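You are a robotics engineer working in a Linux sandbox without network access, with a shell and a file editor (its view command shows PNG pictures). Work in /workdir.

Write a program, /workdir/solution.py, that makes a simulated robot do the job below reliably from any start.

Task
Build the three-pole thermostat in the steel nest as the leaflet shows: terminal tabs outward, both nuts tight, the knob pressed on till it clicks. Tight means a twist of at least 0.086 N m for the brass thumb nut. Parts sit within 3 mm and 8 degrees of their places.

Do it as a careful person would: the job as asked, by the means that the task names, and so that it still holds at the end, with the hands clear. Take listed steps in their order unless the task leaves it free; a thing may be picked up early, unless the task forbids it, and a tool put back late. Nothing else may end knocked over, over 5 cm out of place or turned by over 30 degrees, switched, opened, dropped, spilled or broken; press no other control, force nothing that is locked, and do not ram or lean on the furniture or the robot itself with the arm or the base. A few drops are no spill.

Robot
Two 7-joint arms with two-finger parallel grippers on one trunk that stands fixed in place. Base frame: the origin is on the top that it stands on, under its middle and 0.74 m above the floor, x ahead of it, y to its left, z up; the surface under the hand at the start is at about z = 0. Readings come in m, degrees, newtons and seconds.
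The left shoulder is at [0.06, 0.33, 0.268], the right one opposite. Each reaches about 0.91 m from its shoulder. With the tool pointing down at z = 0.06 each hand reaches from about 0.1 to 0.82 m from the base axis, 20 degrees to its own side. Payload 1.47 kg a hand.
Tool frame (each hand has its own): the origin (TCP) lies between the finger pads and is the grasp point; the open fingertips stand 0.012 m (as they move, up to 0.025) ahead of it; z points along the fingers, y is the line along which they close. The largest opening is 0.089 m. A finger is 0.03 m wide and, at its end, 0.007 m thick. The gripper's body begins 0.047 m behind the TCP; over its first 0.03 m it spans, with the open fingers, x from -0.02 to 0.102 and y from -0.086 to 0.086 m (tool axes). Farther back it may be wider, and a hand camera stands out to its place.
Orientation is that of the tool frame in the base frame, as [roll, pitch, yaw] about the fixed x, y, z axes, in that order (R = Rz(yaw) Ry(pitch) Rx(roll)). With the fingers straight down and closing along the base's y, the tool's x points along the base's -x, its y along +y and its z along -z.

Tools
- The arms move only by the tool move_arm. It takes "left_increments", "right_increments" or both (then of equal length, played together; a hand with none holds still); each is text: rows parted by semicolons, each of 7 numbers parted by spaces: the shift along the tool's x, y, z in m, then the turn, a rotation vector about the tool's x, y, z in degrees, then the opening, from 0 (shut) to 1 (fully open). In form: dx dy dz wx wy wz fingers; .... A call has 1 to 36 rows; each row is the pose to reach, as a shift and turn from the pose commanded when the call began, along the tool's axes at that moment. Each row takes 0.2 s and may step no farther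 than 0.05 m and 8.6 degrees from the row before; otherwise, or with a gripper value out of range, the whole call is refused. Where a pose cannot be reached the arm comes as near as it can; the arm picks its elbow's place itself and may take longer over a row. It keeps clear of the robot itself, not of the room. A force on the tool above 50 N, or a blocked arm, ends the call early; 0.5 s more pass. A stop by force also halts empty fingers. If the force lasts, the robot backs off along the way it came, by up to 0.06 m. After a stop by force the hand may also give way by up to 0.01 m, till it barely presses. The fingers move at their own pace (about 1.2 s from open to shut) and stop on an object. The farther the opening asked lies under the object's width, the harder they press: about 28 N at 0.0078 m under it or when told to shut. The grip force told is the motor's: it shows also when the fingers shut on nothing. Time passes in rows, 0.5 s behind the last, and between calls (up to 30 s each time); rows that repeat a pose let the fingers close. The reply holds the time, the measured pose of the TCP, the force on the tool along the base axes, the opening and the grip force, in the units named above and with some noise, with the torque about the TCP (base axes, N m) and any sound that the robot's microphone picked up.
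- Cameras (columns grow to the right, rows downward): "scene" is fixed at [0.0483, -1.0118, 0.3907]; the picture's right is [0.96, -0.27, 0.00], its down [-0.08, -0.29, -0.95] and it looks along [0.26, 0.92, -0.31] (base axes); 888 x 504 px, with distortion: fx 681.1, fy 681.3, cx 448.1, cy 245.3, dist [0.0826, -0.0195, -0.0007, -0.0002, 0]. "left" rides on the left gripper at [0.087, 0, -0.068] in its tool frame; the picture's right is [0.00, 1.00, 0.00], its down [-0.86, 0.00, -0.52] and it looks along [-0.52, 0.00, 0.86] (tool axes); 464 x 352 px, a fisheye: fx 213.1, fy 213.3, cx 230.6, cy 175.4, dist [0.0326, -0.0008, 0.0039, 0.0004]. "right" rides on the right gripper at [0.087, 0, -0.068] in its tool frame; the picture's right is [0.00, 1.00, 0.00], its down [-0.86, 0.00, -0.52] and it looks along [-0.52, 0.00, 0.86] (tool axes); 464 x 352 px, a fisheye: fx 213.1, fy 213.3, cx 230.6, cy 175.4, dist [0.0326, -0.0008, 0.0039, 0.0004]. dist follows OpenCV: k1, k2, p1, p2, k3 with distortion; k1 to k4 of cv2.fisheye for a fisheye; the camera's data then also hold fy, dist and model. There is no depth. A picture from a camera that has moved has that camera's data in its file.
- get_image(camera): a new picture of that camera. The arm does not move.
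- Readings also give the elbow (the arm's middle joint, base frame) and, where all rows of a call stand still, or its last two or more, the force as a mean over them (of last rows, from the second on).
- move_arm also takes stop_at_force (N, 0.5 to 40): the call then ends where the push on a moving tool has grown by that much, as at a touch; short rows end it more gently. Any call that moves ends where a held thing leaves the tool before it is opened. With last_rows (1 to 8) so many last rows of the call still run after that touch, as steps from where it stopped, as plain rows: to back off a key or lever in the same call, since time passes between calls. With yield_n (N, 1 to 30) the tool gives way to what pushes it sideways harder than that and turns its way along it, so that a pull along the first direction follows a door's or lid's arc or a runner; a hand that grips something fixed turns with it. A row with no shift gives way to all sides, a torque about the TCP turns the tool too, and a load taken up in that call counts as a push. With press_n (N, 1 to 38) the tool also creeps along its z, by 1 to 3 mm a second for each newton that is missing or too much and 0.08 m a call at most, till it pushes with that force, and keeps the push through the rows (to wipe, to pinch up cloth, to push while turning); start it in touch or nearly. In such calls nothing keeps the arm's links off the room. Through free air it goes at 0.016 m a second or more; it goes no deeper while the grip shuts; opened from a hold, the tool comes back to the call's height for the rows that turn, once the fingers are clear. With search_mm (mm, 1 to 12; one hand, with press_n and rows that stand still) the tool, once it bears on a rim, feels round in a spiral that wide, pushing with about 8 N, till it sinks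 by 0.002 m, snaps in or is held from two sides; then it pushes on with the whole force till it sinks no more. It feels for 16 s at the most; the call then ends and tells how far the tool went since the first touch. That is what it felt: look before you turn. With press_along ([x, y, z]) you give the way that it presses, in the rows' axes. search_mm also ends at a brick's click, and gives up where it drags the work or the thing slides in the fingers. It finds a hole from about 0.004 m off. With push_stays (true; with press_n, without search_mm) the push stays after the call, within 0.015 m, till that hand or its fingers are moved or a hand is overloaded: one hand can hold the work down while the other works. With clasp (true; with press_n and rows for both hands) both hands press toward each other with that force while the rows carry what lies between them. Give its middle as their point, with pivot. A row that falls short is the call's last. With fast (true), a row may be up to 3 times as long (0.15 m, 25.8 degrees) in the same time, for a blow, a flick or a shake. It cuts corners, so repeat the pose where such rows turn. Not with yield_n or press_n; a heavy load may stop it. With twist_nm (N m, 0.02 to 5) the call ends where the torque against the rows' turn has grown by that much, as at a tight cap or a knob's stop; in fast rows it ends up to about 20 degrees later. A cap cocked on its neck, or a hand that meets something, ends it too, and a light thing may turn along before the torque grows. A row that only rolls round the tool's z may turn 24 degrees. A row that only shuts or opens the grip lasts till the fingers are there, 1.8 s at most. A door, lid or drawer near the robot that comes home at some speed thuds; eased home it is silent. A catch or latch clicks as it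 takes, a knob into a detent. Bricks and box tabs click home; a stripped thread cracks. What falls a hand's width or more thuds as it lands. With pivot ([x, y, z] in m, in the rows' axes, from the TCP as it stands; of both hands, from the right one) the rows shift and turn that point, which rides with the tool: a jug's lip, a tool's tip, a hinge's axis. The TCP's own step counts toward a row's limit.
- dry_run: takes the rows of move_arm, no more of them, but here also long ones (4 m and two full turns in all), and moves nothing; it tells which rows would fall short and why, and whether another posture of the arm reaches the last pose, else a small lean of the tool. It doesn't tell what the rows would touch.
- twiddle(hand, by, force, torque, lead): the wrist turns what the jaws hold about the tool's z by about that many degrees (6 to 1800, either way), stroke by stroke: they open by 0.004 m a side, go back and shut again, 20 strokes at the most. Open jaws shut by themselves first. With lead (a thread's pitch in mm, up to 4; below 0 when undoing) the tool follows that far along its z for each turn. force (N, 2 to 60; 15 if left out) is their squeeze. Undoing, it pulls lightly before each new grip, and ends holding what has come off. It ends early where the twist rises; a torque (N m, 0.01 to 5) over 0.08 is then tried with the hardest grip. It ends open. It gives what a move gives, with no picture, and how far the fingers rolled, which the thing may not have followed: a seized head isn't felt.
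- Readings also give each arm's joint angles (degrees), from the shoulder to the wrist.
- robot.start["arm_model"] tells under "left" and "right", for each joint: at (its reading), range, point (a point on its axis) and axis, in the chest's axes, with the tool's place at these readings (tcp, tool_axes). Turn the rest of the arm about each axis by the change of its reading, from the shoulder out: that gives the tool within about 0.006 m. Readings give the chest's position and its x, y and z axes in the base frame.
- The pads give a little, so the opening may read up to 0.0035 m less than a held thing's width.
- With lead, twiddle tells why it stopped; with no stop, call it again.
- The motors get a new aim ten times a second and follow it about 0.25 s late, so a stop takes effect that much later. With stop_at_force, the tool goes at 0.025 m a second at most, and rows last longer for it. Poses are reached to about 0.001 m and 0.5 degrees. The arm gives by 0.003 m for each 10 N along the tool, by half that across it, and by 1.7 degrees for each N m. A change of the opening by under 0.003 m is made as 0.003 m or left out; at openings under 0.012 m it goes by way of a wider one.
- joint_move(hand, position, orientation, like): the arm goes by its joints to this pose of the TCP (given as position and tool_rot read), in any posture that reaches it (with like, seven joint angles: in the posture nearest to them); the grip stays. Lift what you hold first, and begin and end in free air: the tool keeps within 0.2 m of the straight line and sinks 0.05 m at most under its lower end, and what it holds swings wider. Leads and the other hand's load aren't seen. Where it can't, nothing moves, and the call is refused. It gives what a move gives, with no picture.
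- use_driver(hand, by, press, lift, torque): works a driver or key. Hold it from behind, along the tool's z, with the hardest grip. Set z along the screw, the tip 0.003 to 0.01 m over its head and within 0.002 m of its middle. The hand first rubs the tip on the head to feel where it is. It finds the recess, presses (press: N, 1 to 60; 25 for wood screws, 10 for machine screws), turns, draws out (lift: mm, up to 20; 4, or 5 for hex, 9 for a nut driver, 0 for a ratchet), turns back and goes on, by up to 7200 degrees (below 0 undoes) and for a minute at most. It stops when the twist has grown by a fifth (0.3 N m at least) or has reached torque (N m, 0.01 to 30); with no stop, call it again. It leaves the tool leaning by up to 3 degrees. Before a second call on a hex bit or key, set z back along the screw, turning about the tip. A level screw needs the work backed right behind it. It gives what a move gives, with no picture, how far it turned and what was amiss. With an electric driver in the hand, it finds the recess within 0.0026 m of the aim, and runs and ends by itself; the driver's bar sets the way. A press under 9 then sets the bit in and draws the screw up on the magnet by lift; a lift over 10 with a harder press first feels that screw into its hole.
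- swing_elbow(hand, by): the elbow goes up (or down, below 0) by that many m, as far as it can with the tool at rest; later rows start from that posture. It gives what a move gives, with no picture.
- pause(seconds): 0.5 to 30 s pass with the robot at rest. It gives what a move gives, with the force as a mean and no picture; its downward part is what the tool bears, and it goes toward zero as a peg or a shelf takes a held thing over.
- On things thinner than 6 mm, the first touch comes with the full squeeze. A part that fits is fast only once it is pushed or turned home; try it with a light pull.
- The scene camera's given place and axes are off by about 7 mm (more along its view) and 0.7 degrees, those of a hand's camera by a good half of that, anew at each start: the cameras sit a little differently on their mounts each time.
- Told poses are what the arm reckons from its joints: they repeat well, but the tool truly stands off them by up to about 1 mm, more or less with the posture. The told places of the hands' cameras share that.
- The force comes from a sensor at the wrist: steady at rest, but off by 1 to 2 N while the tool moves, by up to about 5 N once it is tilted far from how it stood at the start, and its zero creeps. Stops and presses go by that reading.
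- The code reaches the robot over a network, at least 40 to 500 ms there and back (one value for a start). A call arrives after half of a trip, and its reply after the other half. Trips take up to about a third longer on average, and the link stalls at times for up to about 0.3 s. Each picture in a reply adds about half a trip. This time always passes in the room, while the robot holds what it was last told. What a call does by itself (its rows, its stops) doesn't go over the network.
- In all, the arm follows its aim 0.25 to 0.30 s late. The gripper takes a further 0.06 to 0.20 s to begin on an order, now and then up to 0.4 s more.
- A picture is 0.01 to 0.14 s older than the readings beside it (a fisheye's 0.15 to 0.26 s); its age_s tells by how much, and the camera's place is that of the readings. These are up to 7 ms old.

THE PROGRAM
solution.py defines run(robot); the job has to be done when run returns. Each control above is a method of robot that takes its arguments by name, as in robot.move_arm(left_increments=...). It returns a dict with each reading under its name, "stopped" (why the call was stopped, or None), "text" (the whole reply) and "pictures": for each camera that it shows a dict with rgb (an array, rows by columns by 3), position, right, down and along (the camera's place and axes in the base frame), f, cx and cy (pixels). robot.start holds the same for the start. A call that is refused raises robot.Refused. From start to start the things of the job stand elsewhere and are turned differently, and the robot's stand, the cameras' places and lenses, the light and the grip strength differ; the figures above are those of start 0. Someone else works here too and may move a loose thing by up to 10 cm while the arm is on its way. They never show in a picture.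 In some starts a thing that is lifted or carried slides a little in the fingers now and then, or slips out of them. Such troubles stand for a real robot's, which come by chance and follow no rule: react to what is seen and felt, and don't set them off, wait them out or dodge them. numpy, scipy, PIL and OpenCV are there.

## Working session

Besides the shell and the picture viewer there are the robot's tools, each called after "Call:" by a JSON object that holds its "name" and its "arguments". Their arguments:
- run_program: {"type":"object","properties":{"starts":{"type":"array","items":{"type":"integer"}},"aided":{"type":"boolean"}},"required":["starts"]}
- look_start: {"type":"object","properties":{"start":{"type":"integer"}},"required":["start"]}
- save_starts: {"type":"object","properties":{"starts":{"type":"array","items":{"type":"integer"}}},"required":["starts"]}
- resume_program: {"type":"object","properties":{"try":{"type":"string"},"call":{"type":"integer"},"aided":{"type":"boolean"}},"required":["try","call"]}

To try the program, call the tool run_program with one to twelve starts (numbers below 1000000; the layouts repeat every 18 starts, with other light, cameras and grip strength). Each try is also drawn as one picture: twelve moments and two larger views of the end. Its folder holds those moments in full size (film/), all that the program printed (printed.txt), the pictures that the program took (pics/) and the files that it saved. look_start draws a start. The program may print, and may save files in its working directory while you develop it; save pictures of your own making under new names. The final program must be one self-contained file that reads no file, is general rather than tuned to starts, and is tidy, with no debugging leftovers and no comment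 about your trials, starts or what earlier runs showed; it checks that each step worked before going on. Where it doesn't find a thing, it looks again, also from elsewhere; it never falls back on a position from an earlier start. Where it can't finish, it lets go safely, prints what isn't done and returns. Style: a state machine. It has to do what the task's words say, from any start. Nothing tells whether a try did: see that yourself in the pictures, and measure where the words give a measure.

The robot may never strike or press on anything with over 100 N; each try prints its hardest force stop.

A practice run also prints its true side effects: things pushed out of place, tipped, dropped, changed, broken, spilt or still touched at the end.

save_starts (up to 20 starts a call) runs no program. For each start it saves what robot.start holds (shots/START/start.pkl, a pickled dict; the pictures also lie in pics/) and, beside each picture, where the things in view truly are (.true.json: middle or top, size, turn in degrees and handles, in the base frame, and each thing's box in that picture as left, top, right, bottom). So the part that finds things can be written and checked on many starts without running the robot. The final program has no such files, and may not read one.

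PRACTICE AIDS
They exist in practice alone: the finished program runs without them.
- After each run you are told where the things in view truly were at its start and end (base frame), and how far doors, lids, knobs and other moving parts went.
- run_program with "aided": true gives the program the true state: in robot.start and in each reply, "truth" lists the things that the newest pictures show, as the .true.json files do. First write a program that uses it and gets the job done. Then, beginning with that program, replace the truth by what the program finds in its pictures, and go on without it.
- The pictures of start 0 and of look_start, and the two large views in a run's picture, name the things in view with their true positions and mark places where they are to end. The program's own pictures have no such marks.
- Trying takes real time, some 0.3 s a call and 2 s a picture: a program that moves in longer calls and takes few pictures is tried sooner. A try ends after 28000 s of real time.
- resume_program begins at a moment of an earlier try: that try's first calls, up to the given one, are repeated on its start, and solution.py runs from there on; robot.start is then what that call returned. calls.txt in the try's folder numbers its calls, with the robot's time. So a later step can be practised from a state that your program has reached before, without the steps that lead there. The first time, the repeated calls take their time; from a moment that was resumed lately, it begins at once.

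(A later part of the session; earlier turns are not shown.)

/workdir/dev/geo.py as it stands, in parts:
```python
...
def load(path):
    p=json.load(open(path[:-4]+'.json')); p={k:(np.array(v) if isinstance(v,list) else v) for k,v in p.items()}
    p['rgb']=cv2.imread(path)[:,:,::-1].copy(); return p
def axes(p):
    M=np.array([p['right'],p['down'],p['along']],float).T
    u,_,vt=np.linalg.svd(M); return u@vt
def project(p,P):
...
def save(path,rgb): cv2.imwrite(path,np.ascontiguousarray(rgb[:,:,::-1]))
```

```bash
cd /workdir; cat > dev/base.py <<'EOF'
import numpy as np, cv2, pickle, time
from scipy.spatial.transform import Rotation as Rot
def down(yaw,tilt=0):
    # tool pointing down, camera side toward -yaw direction
    return (Rot.from_euler('z',yaw,degrees=True)*Rot.from_euler('xyz',[180,0,180],degrees=True)*Rot.from_euler('y',tilt,degrees=True))
class A:
    def __init__(s,robot):
        s.r=robot; s.last=robot.start; s.op={'left':1,'right':1}; s.n=0; s.log=[]
    def pose(s,h):
        return np.array(s.last[h+'_position']),Rot.from_euler('xyz',s.last[h+'_tool_rot'],degrees=True)
    def go(s,h,p,R=None,op=None,step=0.045,hold=1,verbose=False,**kw):
        p0,R0=s.pose(h)
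        if R is None: R=R0
        if op is not None: s.op[h]=op
        d=R0.inv().apply(np.array(p)-p0); w=(R0.inv()*R).as_rotvec(degrees=True)
        n=int(max(1,np.ceil(np.linalg.norm(d)/step),np.ceil(np.linalg.norm(w)/8)))
        ks=[(i+1)/n for i in range(n)]+[1]*hold
        rows=';'.join(' '.join('%.5f'%x for x in [*(d*k),*(w*k),s.op[h]]) for k in ks)
        t=time.time()
        s.last=s.r.move_arm(**{h+'_increments':rows},**kw)
        p1,R1=s.pose(h)
        print('go',h,np.round(p,4),'err',np.round((p1-p)*1000,1),np.round((R.inv()*R1).as_rotvec(degrees=True),2),s.last['stopped'],'F',s.last[h+'_wrist_force'],'w',s.last[h+'_gripper_width'],s.last[h+'_finger_force'],'q',s.last[h+'_joint angles'],list(s.last.get('pictures',{})),'t',s.last['time'])
        if verbose: print(s.last['text'])
        return s.last
    def pic(s,h,name):
        r=s.r.get_image(camera=h)
        pickle.dump(r,open(name+'.pkl','wb')); return r
EOF
cat dev/base.py > solution.py; cat >> solution.py <<'EOF'
def run(robot):
    a=A(robot)
    print([x for x in dir(robot) if not x.startswith('_')])
    print(robot.start.get('truth'))
    a.go('left',[0.35,0.3,0.27],down(0),verbose=True)
    R=down(0,-24)
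    print(R.apply([-0.52,0,0.86]))
    if R.apply([-0.52,0,0.86])[0]<0.6: R=down(0,24)
    up=np.array([0.574,0,0.819]); n=np.array([-0.819,0,0.574])
    k=0
    for v,ys in ((0.22,(-0.31,-0.205,-0.1,0.0)),(0.135,(0.0,-0.1,-0.205,-0.31)),(0.06,(-0.29,-0.14,0.0))):
        for y in ys:
            c=np.array([0.555,y,0])+up*v+n*0.155
            p=c-R.apply([0.087,0,-0.068])
            a.go('right',p,R)
            r=a.pic('right','leaf%02d'%k); k+=1
    print(r['text'])
EOF
```

```text
(no output)
```

Call:
{"name": "run_program", "arguments": {"starts": [0], "aided": true}}

```text
start 0: the program ran to its end; ended at 34 s after 23 calls; force stops 0; side effects: none; picture: runs/003_start0/film.png
truly, at the start (base frame, m): ceramic switch body middle [0.222, 0.233, 0.036], turned -124.0 degrees; brass terminal middle [0.195, 0.076, 0.013], turned -107.0 degrees; brass terminal middle [0.185, 0.032, 0.013], turned -102.0 degrees; brass terminal middle [0.176, -0.011, 0.013], turned -97.0 degrees; brass terminal middle [0.24, 0.065, 0.013], turned -107.0 degrees; brass terminal middle [0.23, 0.022, 0.013], turned -102.0 degrees; brass terminal middle [0.221, -0.021, 0.013], turned -97.0 degrees; contact bridge middle [0.404, 0.064, 0.02], turned -59.0 degrees; contact bridge middle [0.425, 0.025, 0.02], turned -63.0 degrees; contact bridge middle [0.445, -0.013, 0.02], turned -67.0 degrees; pusher yoke middle [0.222, -0.238, 0.005], turned 136.0 degrees; sensor capsule middle [0.492, -0.486, 0.008], turned -2.0 degrees; spindle bracket middle [0.331, -0.487, 0.016], turned -163.0 degrees; brass thumb nut middle [0.334, -0.254, 0.005], turned 84.0 degrees; brass thumb nut middle [0.395, -0.363, 0.005], turned 162.0 degrees; dial knob middle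 [0.413, -0.23, 0.01], turned 33.0 degrees
truly, at the end (base frame, m): ceramic switch body middle [0.222, 0.233, 0.036], turned -124.0 degrees; brass terminal middle [0.195, 0.076, 0.013], turned -107.0 degrees; brass terminal middle [0.185, 0.032, 0.013], turned -102.0 degrees; brass terminal middle [0.176, -0.011, 0.013], turned -97.0 degrees; brass terminal middle [0.24, 0.065, 0.013], turned -107.0 degrees; brass terminal middle [0.23, 0.022, 0.013], turned -102.0 degrees; brass terminal middle [0.221, -0.021, 0.013], turned -97.0 degrees; contact bridge middle [0.404, 0.064, 0.02], turned -59.0 degrees; contact bridge middle [0.425, 0.025, 0.02], turned -63.0 degrees; contact bridge middle [0.445, -0.013, 0.02], turned -67.0 degrees; pusher yoke middle [0.222, -0.238, 0.005], turned 136.0 degrees; sensor capsule middle [0.492, -0.486, 0.008], turned -2.0 degrees; spindle bracket middle [0.331, -0.487, 0.016], turned -163.0 degrees; brass thumb nut middle [0.334, -0.254, 0.005], turned 84.0 degrees; brass thumb nut middle [0.395, -0.363, 0.005], turned 162.0 degrees; dial knob middle [0.413, -0.23, 0.01], turned 33.0 degrees
.0, -37.6, -7.2, 142.6, -4.5, 74.8, -169.5]
left_elbow: [-0.0712, 0.3722, 0.5321]
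right_position: [0.4141, -0.426, 0.3122]
right_tool_rot: [179.9, -0.1, 180.0]
right_wrist_force: [-0.1, 0.2, 0.1]
right_wrist_torque: [-0.03, -0.01, 0.0]
right_gripper_width: 0.0888
right_finger_force: 0.1
right_joint angles: [-60.8, -28.3, 36.3, 124.0, 16.5, 80.1, 149.1]
right_elbow: [0.0378, -0.2262, 0.546]
left joints allow a turn about the tool's z of: [90.0, -360.0]
chest position: [-0.0, 0.0, 0.2682]
chest axes: [[1.0, 0.0001, 0.0], [-0.0001, 1.0, 0.0], [0.0, 0.0, 1.0]]
[ 8.24837151e-01 -3.07008068e-17 -5.74146039e-01]
go right [ 0.6615 -0.31    0.2424] err [ 0.1  0.  -0.5] [-0.1  0.1  0. ] None F [-0.1, 0.1, -0.2] w 0.0888 0.0 q [-118.3, -20.5, 114.9, 110.6, 29.0, 39.0, 162.6] [] t 5.8
go right [ 0.6615 -0.205   0.2424] err [-0.2  0.4  0.1] [-0.1  0.1  0. ] None F [0.2, 0.0, 0.0] w 0.0888 0.1 q [-103.2, -33.6, 105.0, 106.0, 40.7, 45.0, 166.9] [] t 8.4
go right [ 0.6615 -0.1     0.2424] err [ 0.   0.  -0.5] [ 0.1 -0.4  0. ] None F [0.3, 0.0, 0.2] w 0.0888 0.0 q [-98.1, -46.4, 102.0, 96.7, 48.9, 52.4, 174.4] [] t 10.9
go right [ 0.6615 -0.      0.2424] err [  0.6 -13.6   0.3] [ 0.12  0.3  -0.18] None F [0.1, 0.2, 0.0] w 0.0888 0.0 q [-102.1, -84.6, 69.8, 81.4, 89.2, 87.0, 175.3] [] t 14.2
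go right [ 0.6127 -0.      0.1728] err [-0.3  0.8 -0.4] [ 0.04 -0.    0.09] None F [0.2, 0.2, -0.1] w 0.0888 0.0 q [-89.7, -92.5, 73.5, 96.5, 93.0, 82.8, 174.6] [] t 17.3
go right [ 0.6127 -0.1     0.1728] err [ 0.4 -0.3 -0.6] [-0.06 -0.    0.09] None F [0.2, 0.0, 0.1] w 0.0888 0.0 q [-90.1, -91.3, 74.6, 109.3, 94.1, 82.3, 160.9] [] t 20.0
go right [ 0.6127 -0.205   0.1728] err [-0.3  0.2  0.8] [-0.06 -0.    0.09] None F [0.4, 0.3, 0.2] w 0.0888 0.0 q [-95.2, -90.0, 74.4, 117.8, 95.8, 83.7, 147.0] [] t 22.5
go right [ 0.6127 -0.31    0.1728] err [0.4 0.4 0.1] [-0.06 -0.    0.09] None F [0.1, 0.1, 0.1] w 0.0888 0.0 q [-104.8, -87.0, 75.0, 121.2, 97.0, 84.7, 133.6] [] t 25.2
go right [ 0.5696 -0.29    0.1114] err [ 0.3 -0.2 -0.3] [ 0.26 -0.1  -0.55] None F [0.1, 0.3, -0.1] w 0.0888 0.1 q [-94.0, -91.9, 81.9, 132.4, 103.2, 80.4, 132.7] [] t 27.6
go right [ 0.5696 -0.14    0.1114] err [ 0.1 -0.2  0.2] [-0.08 -0.3   0.27] None F [-0.1, -0.1, 0.4] w 0.0888 0.1 q [-81.4, -94.8, 81.8, 124.3, 99.8, 77.5, 154.7] [] t 30.3
go right [ 0.5696 -0.      0.1114] err [ 0.4  0.3 -0.2] [-0.12  0.3   0.18] None F [0.1, 0.5, 0.1] w 0.0888 0.1 q [-79.5, -95.4, 80.8, 107.3, 95.1, 76.9, 173.9] [] t 33.2
taken
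```

```bash
cd /workdir; ls -R runs/003_start0 | head -70; head -c 1500 runs/003_start0/printed.txt; echo; cat runs/003_start0/calls.txt | cut -c1-200 | head -8; python3 -c "
import pickle
r=pickle.load(open('runs/003_start0/leaf00.pkl','rb'))
print(r.keys()); print(r['pictures']['right'].keys())
"
```

```text
runs/003_start0:
calls.txt
film
film.png
leaf00.pkl
leaf01.pkl
leaf02.pkl
leaf03.pkl
leaf04.pkl
leaf05.pkl
leaf06.pkl
leaf07.pkl
leaf08.pkl
leaf09.pkl
leaf10.pkl
pics
printed.txt
solution.py

runs/003_start0/film:
00_0s.png
01_6s.png
02_6s.png
03_11s.png
04_17s.png
05_17s.png
06_22s.png
07_22s.png
08_28s.png
09_33s.png
10_33s.png
11_34s.png

runs/003_start0/pics:
000_left.json
000_left.png
000_right.json
000_right.png
000_scene.json
000_scene.png
004_right.json
004_right.png
006_right.json
006_right.png
009_right.json
009_right.png
011_right.json
011_right.png
014_right.json
014_right.png
016_right.json
016_right.png
019_right.json
019_right.png
021_right.json
021_right.png
024_right.json
024_right.png
026_right.json
026_right.png
029_right.json
029_right.png
['Refused', 'start']
[{'name': 'ceramic switch body', 'centre': [0.222, 0.233, 0.036], 'size': [0.082, 0.054, 0.072], 'yaw': -124.0, 'tilt': 0, 'foot_top_z': [0.0, 0.072]}, {'name': 'brass terminal', 'centre': [0.195, 0.076, 0.013], 'size': [0.01, 0.02, 0.018], 'yaw': -107.0, 'tilt': 0, 'foot_top_z': [0.004, 0.022]}, {'name': 'brass terminal', 'centre': [0.185, 0.032, 0.013], 'size': [0.01, 0.02, 0.018], 'yaw': -102.0, 'tilt': 0, 'foot_top_z': [0.004, 0.022]}, {'name': 'brass terminal', 'centre': [0.176, -0.011, 0.013], 'size': [0.01, 0.02, 0.018], 'yaw': -97.0, 'tilt': 0, 'foot_top_z': [0.004, 0.022]}, {'name': 'brass terminal', 'centre': [0.24, 0.065, 0.013], 'size': [0.01, 0.02, 0.018], 'yaw': -107.0, 'tilt':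 0, 'foot_top_z': [0.004, 0.022]}, {'name': 'brass terminal', 'centre': [0.23, 0.022, 0.013], 'size': [0.01, 0.02, 0.018], 'yaw': -102.0, 'tilt': 0, 'foot_top_z': [0.004, 0.022]}, {'name': 'brass terminal', 'centre': [0.221, -0.021, 0.013], 'size': [0.01, 0.02, 0.018], 'yaw': -97.0, 'tilt': 0, 'foot_top_z': [0.004, 0.022]}, {'name': 'contact bridge', 'centre': [0.404, 0.064, 0.02], 'size': [0.012, 0.046, 0.031], 'yaw': -59.0, 'tilt': 0, 'foot_top_z': [0.004, 0.035]}, {'name': 'contact bridge', 'centre': [0.425, 0.025, 0.02], 'size': [0.012, 0.046, 0.031], 'yaw': -63.0, 'tilt': 0, 'foot_top_z': [0.004, 0.035]}, {'name': 'contact bridge', 'centre': [0.445, -0.013, 0.02], 'size': [0.012, 0.046, 0.031], 'yaw': -67.0, 'tilt': 0, 'foot_top_z': [0.004, 0.035]}, {'name': 'push
1 2.6 s move_arm
2 5.8 s move_arm
3 6.3 s get_image
4 8.4 s move_arm
5 8.9 s get_image
6 10.9 s move_arm
7 11.4 s get_image
8 14.2 s move_arm
dict_keys(['stopped', 'text', 'taken', 'truth', 'pictures'])
dict_keys(['position', 'right', 'down', 'along', 'f', 'cx', 'cy', 'fy', 'dist', 'model', 'age_s', 'rgb'])
```

```bash
cd /workdir/dev; python3 -c "
from geo import *
import glob
up=np.array([0.574,0,0.819]); n=np.array([-0.819,0,0.574])
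outs=[];k=0
for v,ys in ((0.22,(-0.31,-0.205,-0.1,0.0)),(0.135,(0.0,-0.1,-0.205,-0.31)),(0.06,(-0.29,-0.14,0.0))):
  for y in ys:
    p=pickle.load(open('../runs/003_start0/leaf%02d.pkl'%k,'rb'))['pictures']['right']; k+=1
    g=(np.arange(560)-280)*0.00025
    X,Y=np.meshgrid(-g,-g[40:-40])
    P=np.array([0.555,y,0])+up*(v+Y[...,None])+np.array([0,1,0])*X[...,None]
    uv=project(p,P).astype(np.float32)
    outs.append(cv2.remap(p['rgb'],uv[...,0],uv[...,1],cv2.INTER_CUBIC))
o=outs
save('/tmp/a.png',np.vstack([np.hstack([o[3],o[2],o[1]]),np.hstack([o[0],o[4],o[5]]),np.hstack([o[6],o[7],o[10]])]))
save('/tmp/b.png',cv2.resize(np.hstack([o[9],o[8]]),None,fx=1.5,fy=1.5,interpolation=cv2.INTER_CUBIC))
"
```

```text
(no output)
```

View /tmp/a.png

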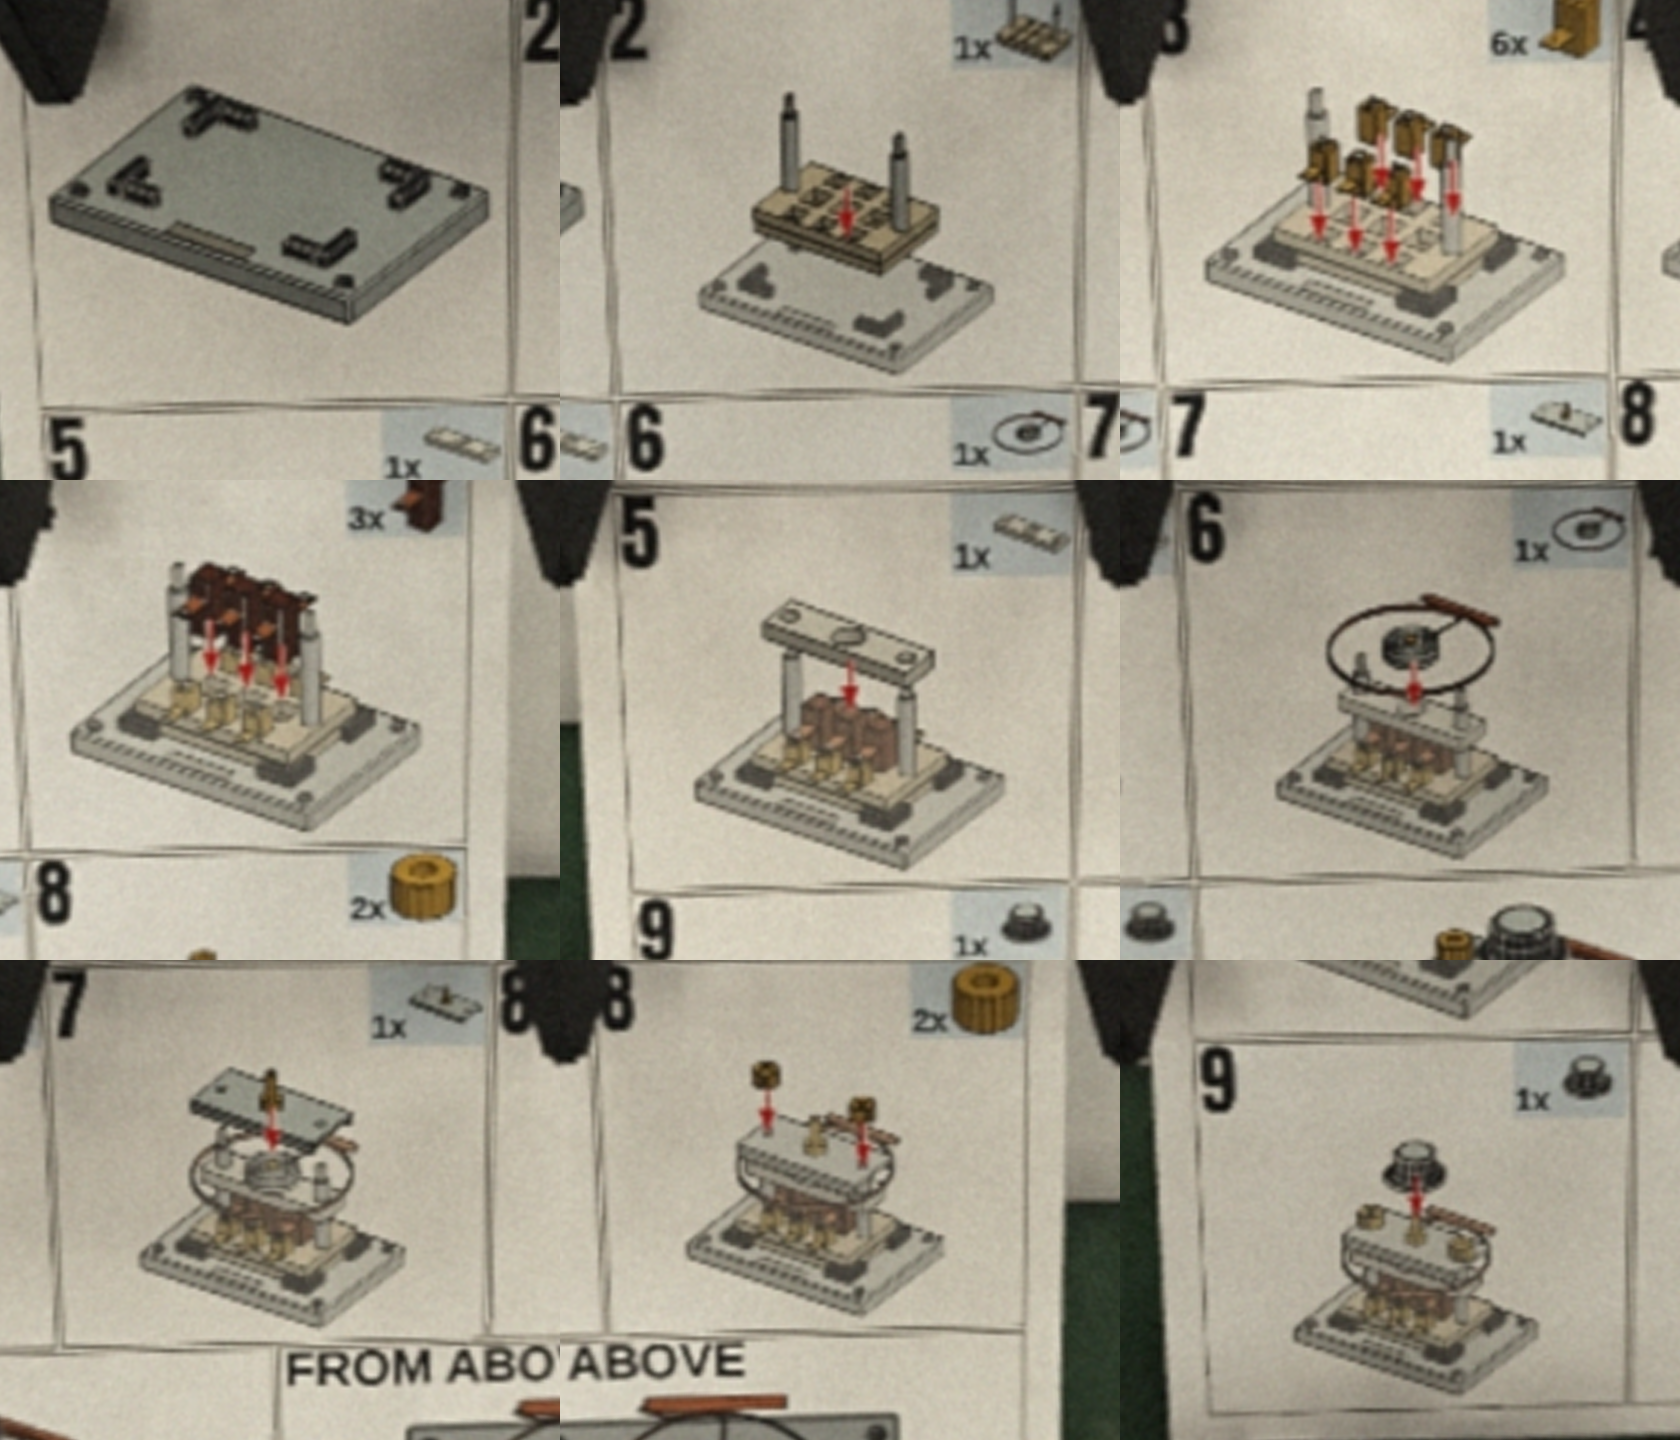

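View /tmp/b.png

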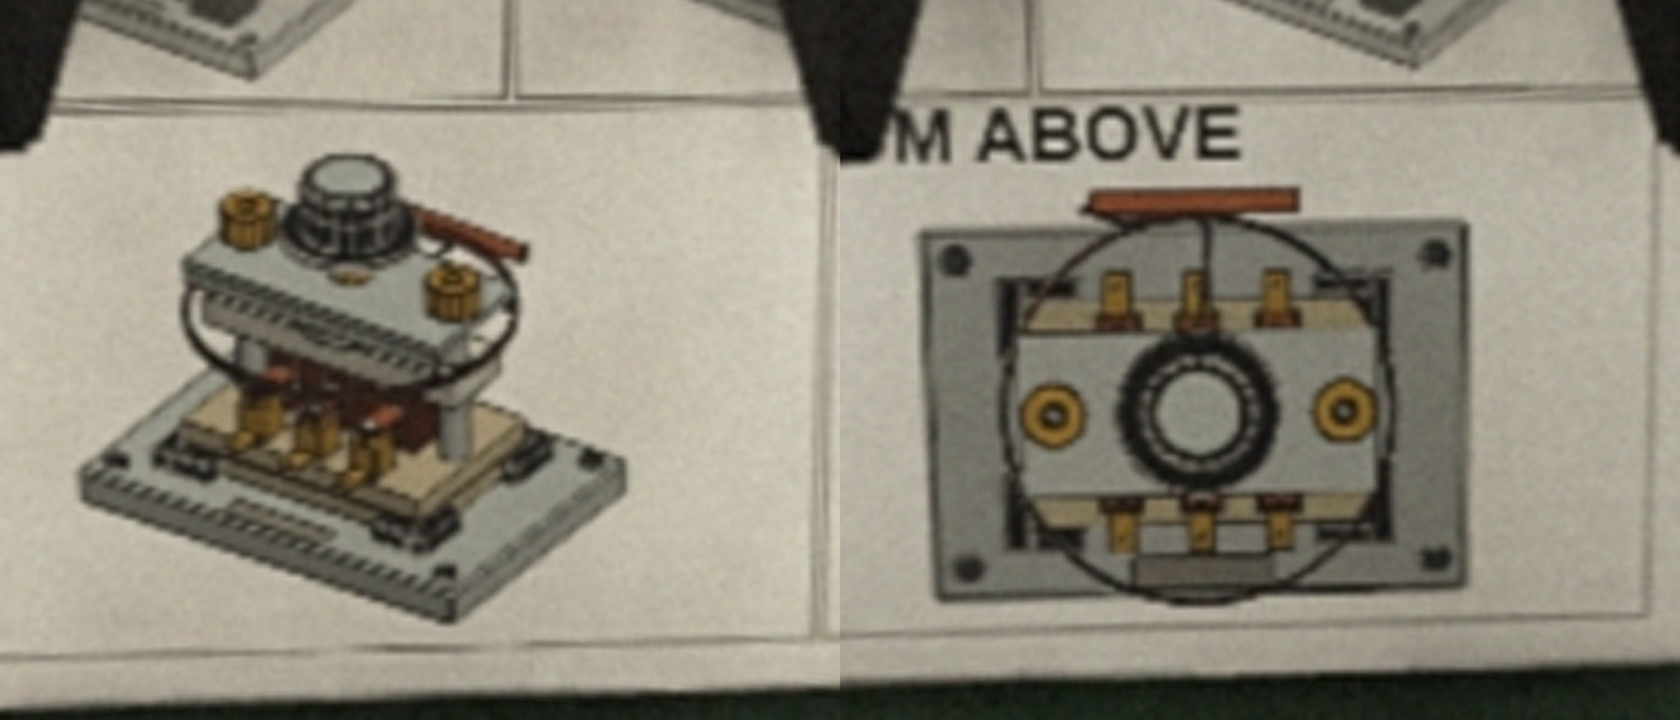

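```bash
cd /workdir; cat dev/base.py > solution.py; cat >> solution.py <<'EOF'
def run(robot):
    a=A(robot)
    def view(h,name,c,yaw,ztcp,back):
        # camera 'back' metres behind the part
        R=down(yaw); f=np.array([np.cos(np.radians(yaw)),np.sin(np.radians(yaw)),0])
        p=np.array([c[0],c[1],ztcp])+f*(0.087-back)
        a.go(h,p,R,hold=2); a.pic(h,name)
    def rise(h,z=0.13):
        p,R=a.pose(h); a.go(h,[p[0],p[1],z],hold=0)
    a.go('left',[0.35,0.3,0.27],down(0))
    a.go('right',[0.4,-0.3,0.2],down(0))
    N=(0.33,-0.165)
    k=0
    for yaw in (0,60,120,180):
        pass
    for yaw,z,b in ((0,0.07,0.0),(0,0.05,0.06),(-60,0.1,0.03),(-120,0.07,0.06),(-170,0.06,0.0),(-90,0.05,0.0),(0,0.15,0.05),(60,0.07,0.05)):
        view('right','nest%d'%k,N,yaw,z,b); k+=1
    for nm,c,z,yaws in (('knob',(0.413,-0.23),0.04,(0,-90)),('nut',(0.395,-0.363),0.025,(-90,0)),('caps',(0.492,-0.486),0.04,(-90,-170)),('brac',(0.331,-0.487),0.05,(-163+90,17)),('yoke',(0.222,-0.238),0.03,(46,-44))):
        k=0
        rise('right'); a.go('right',[c[0],c[1],0.13],down(yaws[0]),hold=0)
        for yaw in yaws:
            for b in (0.0,0.085):
                view('right','%s%d'%(nm,k),c,yaw,z,b); k+=1
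    rise('right',0.2); a.go('right',[0.35,-0.35,0.25],down(0))
    for nm,c,z,yaws in (('body',(0.222,0.233),0.09,(-34,56)),('term',(0.23,0.022),0.04,(-12,-102)),('brid',(0.425,0.025),0.05,(-63,27))):
        k=0
        rise('left',0.15); a.go('left',[c[0],c[1],0.15],down(yaws[0]),hold=0)
        for yaw in yaws:
            for b in (0.0,0.085):
                view('left','%s%d'%(nm,k),c,yaw,z,b); k+=1
EOF
```

```text
(no output)
```

Call:
{"name": "run_program", "arguments": {"starts": [0], "aided": true}}

```text
start 0: the program ran to its end; ended at 150 s after 100 calls; force stops 0; side effects: none; picture: runs/004_start0/film.png
truly, at the start (base frame, m): ceramic switch body middle [0.222, 0.233, 0.036], turned -124.0 degrees; brass terminal middle [0.195, 0.076, 0.013], turned -107.0 degrees; brass terminal middle [0.185, 0.032, 0.013], turned -102.0 degrees; brass terminal middle [0.176, -0.011, 0.013], turned -97.0 degrees; brass terminal middle [0.24, 0.065, 0.013], turned -107.0 degrees; brass terminal middle [0.23, 0.022, 0.013], turned -102.0 degrees; brass terminal middle [0.221, -0.021, 0.013], turned -97.0 degrees; contact bridge middle [0.404, 0.064, 0.02], turned -59.0 degrees; contact bridge middle [0.425, 0.025, 0.02], turned -63.0 degrees; contact bridge middle [0.445, -0.013, 0.02], turned -67.0 degrees; pusher yoke middle [0.222, -0.238, 0.005], turned 136.0 degrees; sensor capsule middle [0.492, -0.486, 0.008], turned -2.0 degrees; spindle bracket middle [0.331, -0.487, 0.016], turned -163.0 degrees; brass thumb nut middle [0.334, -0.254, 0.005], turned 84.0 degrees; brass thumb nut middle [0.395, -0.363, 0.005], turned 162.0 degrees; dial knob middle [0.413, -0.23, 0.01], turned 33.0 degrees
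truly, at the end (base frame, m): ceramic switch body middle [0.222, 0.233, 0.036], turned -124.0 degrees; brass terminal middle [0.195, 0.076, 0.013], turned -107.0 degrees; brass terminal middle [0.185, 0.032, 0.013], turned -102.0 degrees; brass terminal middle [0.176, -0.011, 0.013], turned -97.0 degrees; brass terminal middle [0.24, 0.065, 0.013], turned -107.0 degrees; brass terminal middle [0.23, 0.022, 0.013], turned -102.0 degrees; brass terminal middle [0.221, -0.021, 0.013], turned -97.0 degrees; contact bridge middle [0.404, 0.064, 0.02], turned -59.0 degrees; contact bridge middle [0.425, 0.025, 0.02], turned -63.0 degrees; contact bridge middle [0.445, -0.013, 0.02], turned -67.0 degrees; pusher yoke middle [0.222, -0.238, 0.005], turned 136.0 degrees; sensor capsule middle [0.492, -0.486, 0.008], turned -2.0 degrees; spindle bracket middle [0.331, -0.487, 0.016], turned -163.0 degrees; brass thumb nut middle [0.334, -0.254, 0.005], turned 84.0 degrees; brass thumb nut middle [0.395, -0.363, 0.005], turned 162.0 degrees; dial knob middle [0.413, -0.23, 0.01], turned 33.0 degrees
 t 105.9
go left [0.2237 0.2319 0.09  ] err [0.  0.2 0.2] [ 0.   0.  -0.1] None F [0.2, 0.1, 0.3] w 0.0888 0.1 q [52.9, -57.8, -32.2, 179.5, -32.1, 58.3, -161.4] [] t 108.6
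go left [0.2706 0.3051 0.09  ] err [-0.1 -0.5  0.1] [-0.2 -0.1 -0. ] None F [-0.2, -0.3, 0.2] w 0.0888 0.1 q [25.1, -46.6, -24.8, 176.5, -23.7, 49.9, -100.7] [] t 113.2
go left [0.2231 0.2347 0.09  ] err [ 0.4 -0.1 -0.1] [-0.  0. -0.] None F [-0.4, 0.1, -0.1] w 0.0888 0.0 q [41.1, -55.1, -16.7, 180.9, -16.9, 54.2, -82.6] [] t 115.7
go left [0.2235 0.2346 0.15  ] err [-0.7  0.5  0.1] [ 0.2 -0.   0. ] None F [0.4, 0.0, -0.2] w 0.0888 0.0 q [43.2, -63.7, -13.8, 173.6, -13.2, 69.7, -82.4] [] t 117.9
go left [0.23  0.022 0.15 ] err [ 0.  -1.1 -0.7] [-0.1  0.1  0.3] None F [-0.2, -0.1, 0.2] w 0.0888 0.0 q [78.3, -16.9, -17.0, 147.4, -6.3, 49.1, -126.1] [] t 120.7
go left [0.3151 0.0039 0.04  ] err [0.5 1.6 0.2] [-0.  -0.2 -0.3] None F [0.0, -0.4, -0.2] w 0.0888 0.0 q [73.6, 10.6, -21.1, 140.8, 7.6, 29.4, -145.4] [] t 122.9
go left [0.232  0.0216 0.04  ] err [0.  0.1 0.3] [0.1 0.1 0.1] None F [-0.2, -0.2, 0.0] w 0.0888 0.1 q [78.7, 0.8, -17.8, 153.0, 0.9, 26.3, -132.0] [] t 125.7
go left [ 0.2119 -0.0631  0.04  ] err [ 0.4 -0.8  0.5] [ 0.1  0.1 -0.2] None F [0.0, 0.3, -0.2] w 0.0888 0.1 q [-4.2, 37.5, 72.2, 134.8, -53.3, 46.4, -175.3] [] t 130.2
go left [0.2296 0.02   0.04  ] err [-0.2  0.1 -0.1] [-0.   0.1  0.2] None F [-0.2, 0.0, -0.2] w 0.0888 0.1 q [-30.2, 45.0, 86.4, 147.5, -64.1, 51.7, -175.5] [] t 132.8
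go left [0.2294 0.0201 0.15  ] err [-0.3  0.2  0. ] [-0.1 -0.3 -0. ] None F [-0.3, 0.2, 0.0] w 0.0888 0.0 q [-37.4, 61.5, 109.8, 142.5, -57.7, 78.4, -175.4] [] t 135.1
go left [0.425 0.025 0.15 ] err [ 0.8  0.8 -0.9] [ 0.2  0.2 -0.2] None F [-0.1, -0.2, 0.1] w 0.0888 0.0 q [-35.1, 56.2, 92.8, 117.8, -58.2, 77.2, -163.0] [] t 137.3
go left [ 0.4645 -0.0525  0.05  ] err [-0.3  0.3  0.7] [-0.2 -0.1  0.1] None F [0.4, 0.4, 0.2] w 0.0888 0.1 q [-13.4, 65.0, 75.0, 102.6, -67.8, 71.3, -161.0] [] t 139.3
go left [0.4259 0.0232 0.05  ] err [ 0.2 -0.1  0. ] [-0.2 -0.1  0.1] None F [-0.4, 0.1, 0.0] w 0.0888 0.0 q [-30.2, 61.1, 79.9, 121.1, -69.1, 67.6, -158.9] [] t 141.9
go left [0.5025 0.0645 0.05  ] err [-0.3 -0.5 -0.2] [-0.2  0.1 -0.1] None F [-0.1, -0.2, 0.0] w 0.0888 0.0 q [-29.2, 53.0, 69.7, 113.0, -59.0, 60.9, -84.3] [] t 146.4
go left [0.4268 0.0259 0.05  ] err [-0.1  0.2  0. ] [ 0.1 -0.1 -0.1] None F [-0.5, 0.1, 0.2] w 0.0888 0.0 q [-28.0, 50.0, 73.5, 122.4, -60.0, 58.0, -73.3] [] t 148.9
```

```bash
cd /workdir/dev; cat > mont.py <<'EOF'
from geo import *
import sys
def pk(run,n):
    r=pickle.load(open(f'/workdir/runs/{run}/{n}.pkl','rb')); return list(r['pictures'].values())[0]
def look(p,c,half,n=420):
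    # pinhole crop centred on c
    c=np.array(c,float); z=c-p['position']; d=np.linalg.norm(z); z/=d
    x=axes(p)[:,0]; x=x-z*(x@z); x/=np.linalg.norm(x); y=np.cross(z,x)
    g=(np.arange(n)-(n-1)/2)*2*half/n; X,Y=np.meshgrid(-g,-g)
    uv=project(p,c+X[...,None]*x+Y[...,None]*y).astype(np.float32)
    return cv2.remap(p['rgb'],uv[...,0],uv[...,1],cv2.INTER_CUBIC)
def grid(ims,w):
    ims=list(ims)
    while len(ims)%w: ims.append(np.zeros_like(ims[0]))
    return np.vstack([np.hstack(ims[i:i+w]) for i in range(0,len(ims),w)])
EOF
python3 -c "
from mont import *
R='004_start0'
ims=[]
for nm,c,h in (('body',(0.222,0.233,0.025),0.06),('term',(0.23,0.022,0.013),0.02),('brid',(0.425,0.025,0.02),0.032)):
    ims+=[look(pk(R,f'{nm}{k}'),c,h) for k in range(4)]
save('/tmp/a.png',grid(ims,4))
ims=[]
for nm,c,h in (('knob',(0.413,-0.23,0.01),0.028),('nut',(0.395,-0.363,0.005),0.016),('caps',(0.492,-0.486,0.008),0.06),('brac',(0.331,-0.487,0.012),0.05),('yoke',(0.222,-0.238,0.005),0.05)):
    ims+=[look(pk(R,f'{nm}{k}'),c,h,380) for k in range(4)]
save('/tmp/b.png',grid(ims,4))
"
```

```text
(no output)
```

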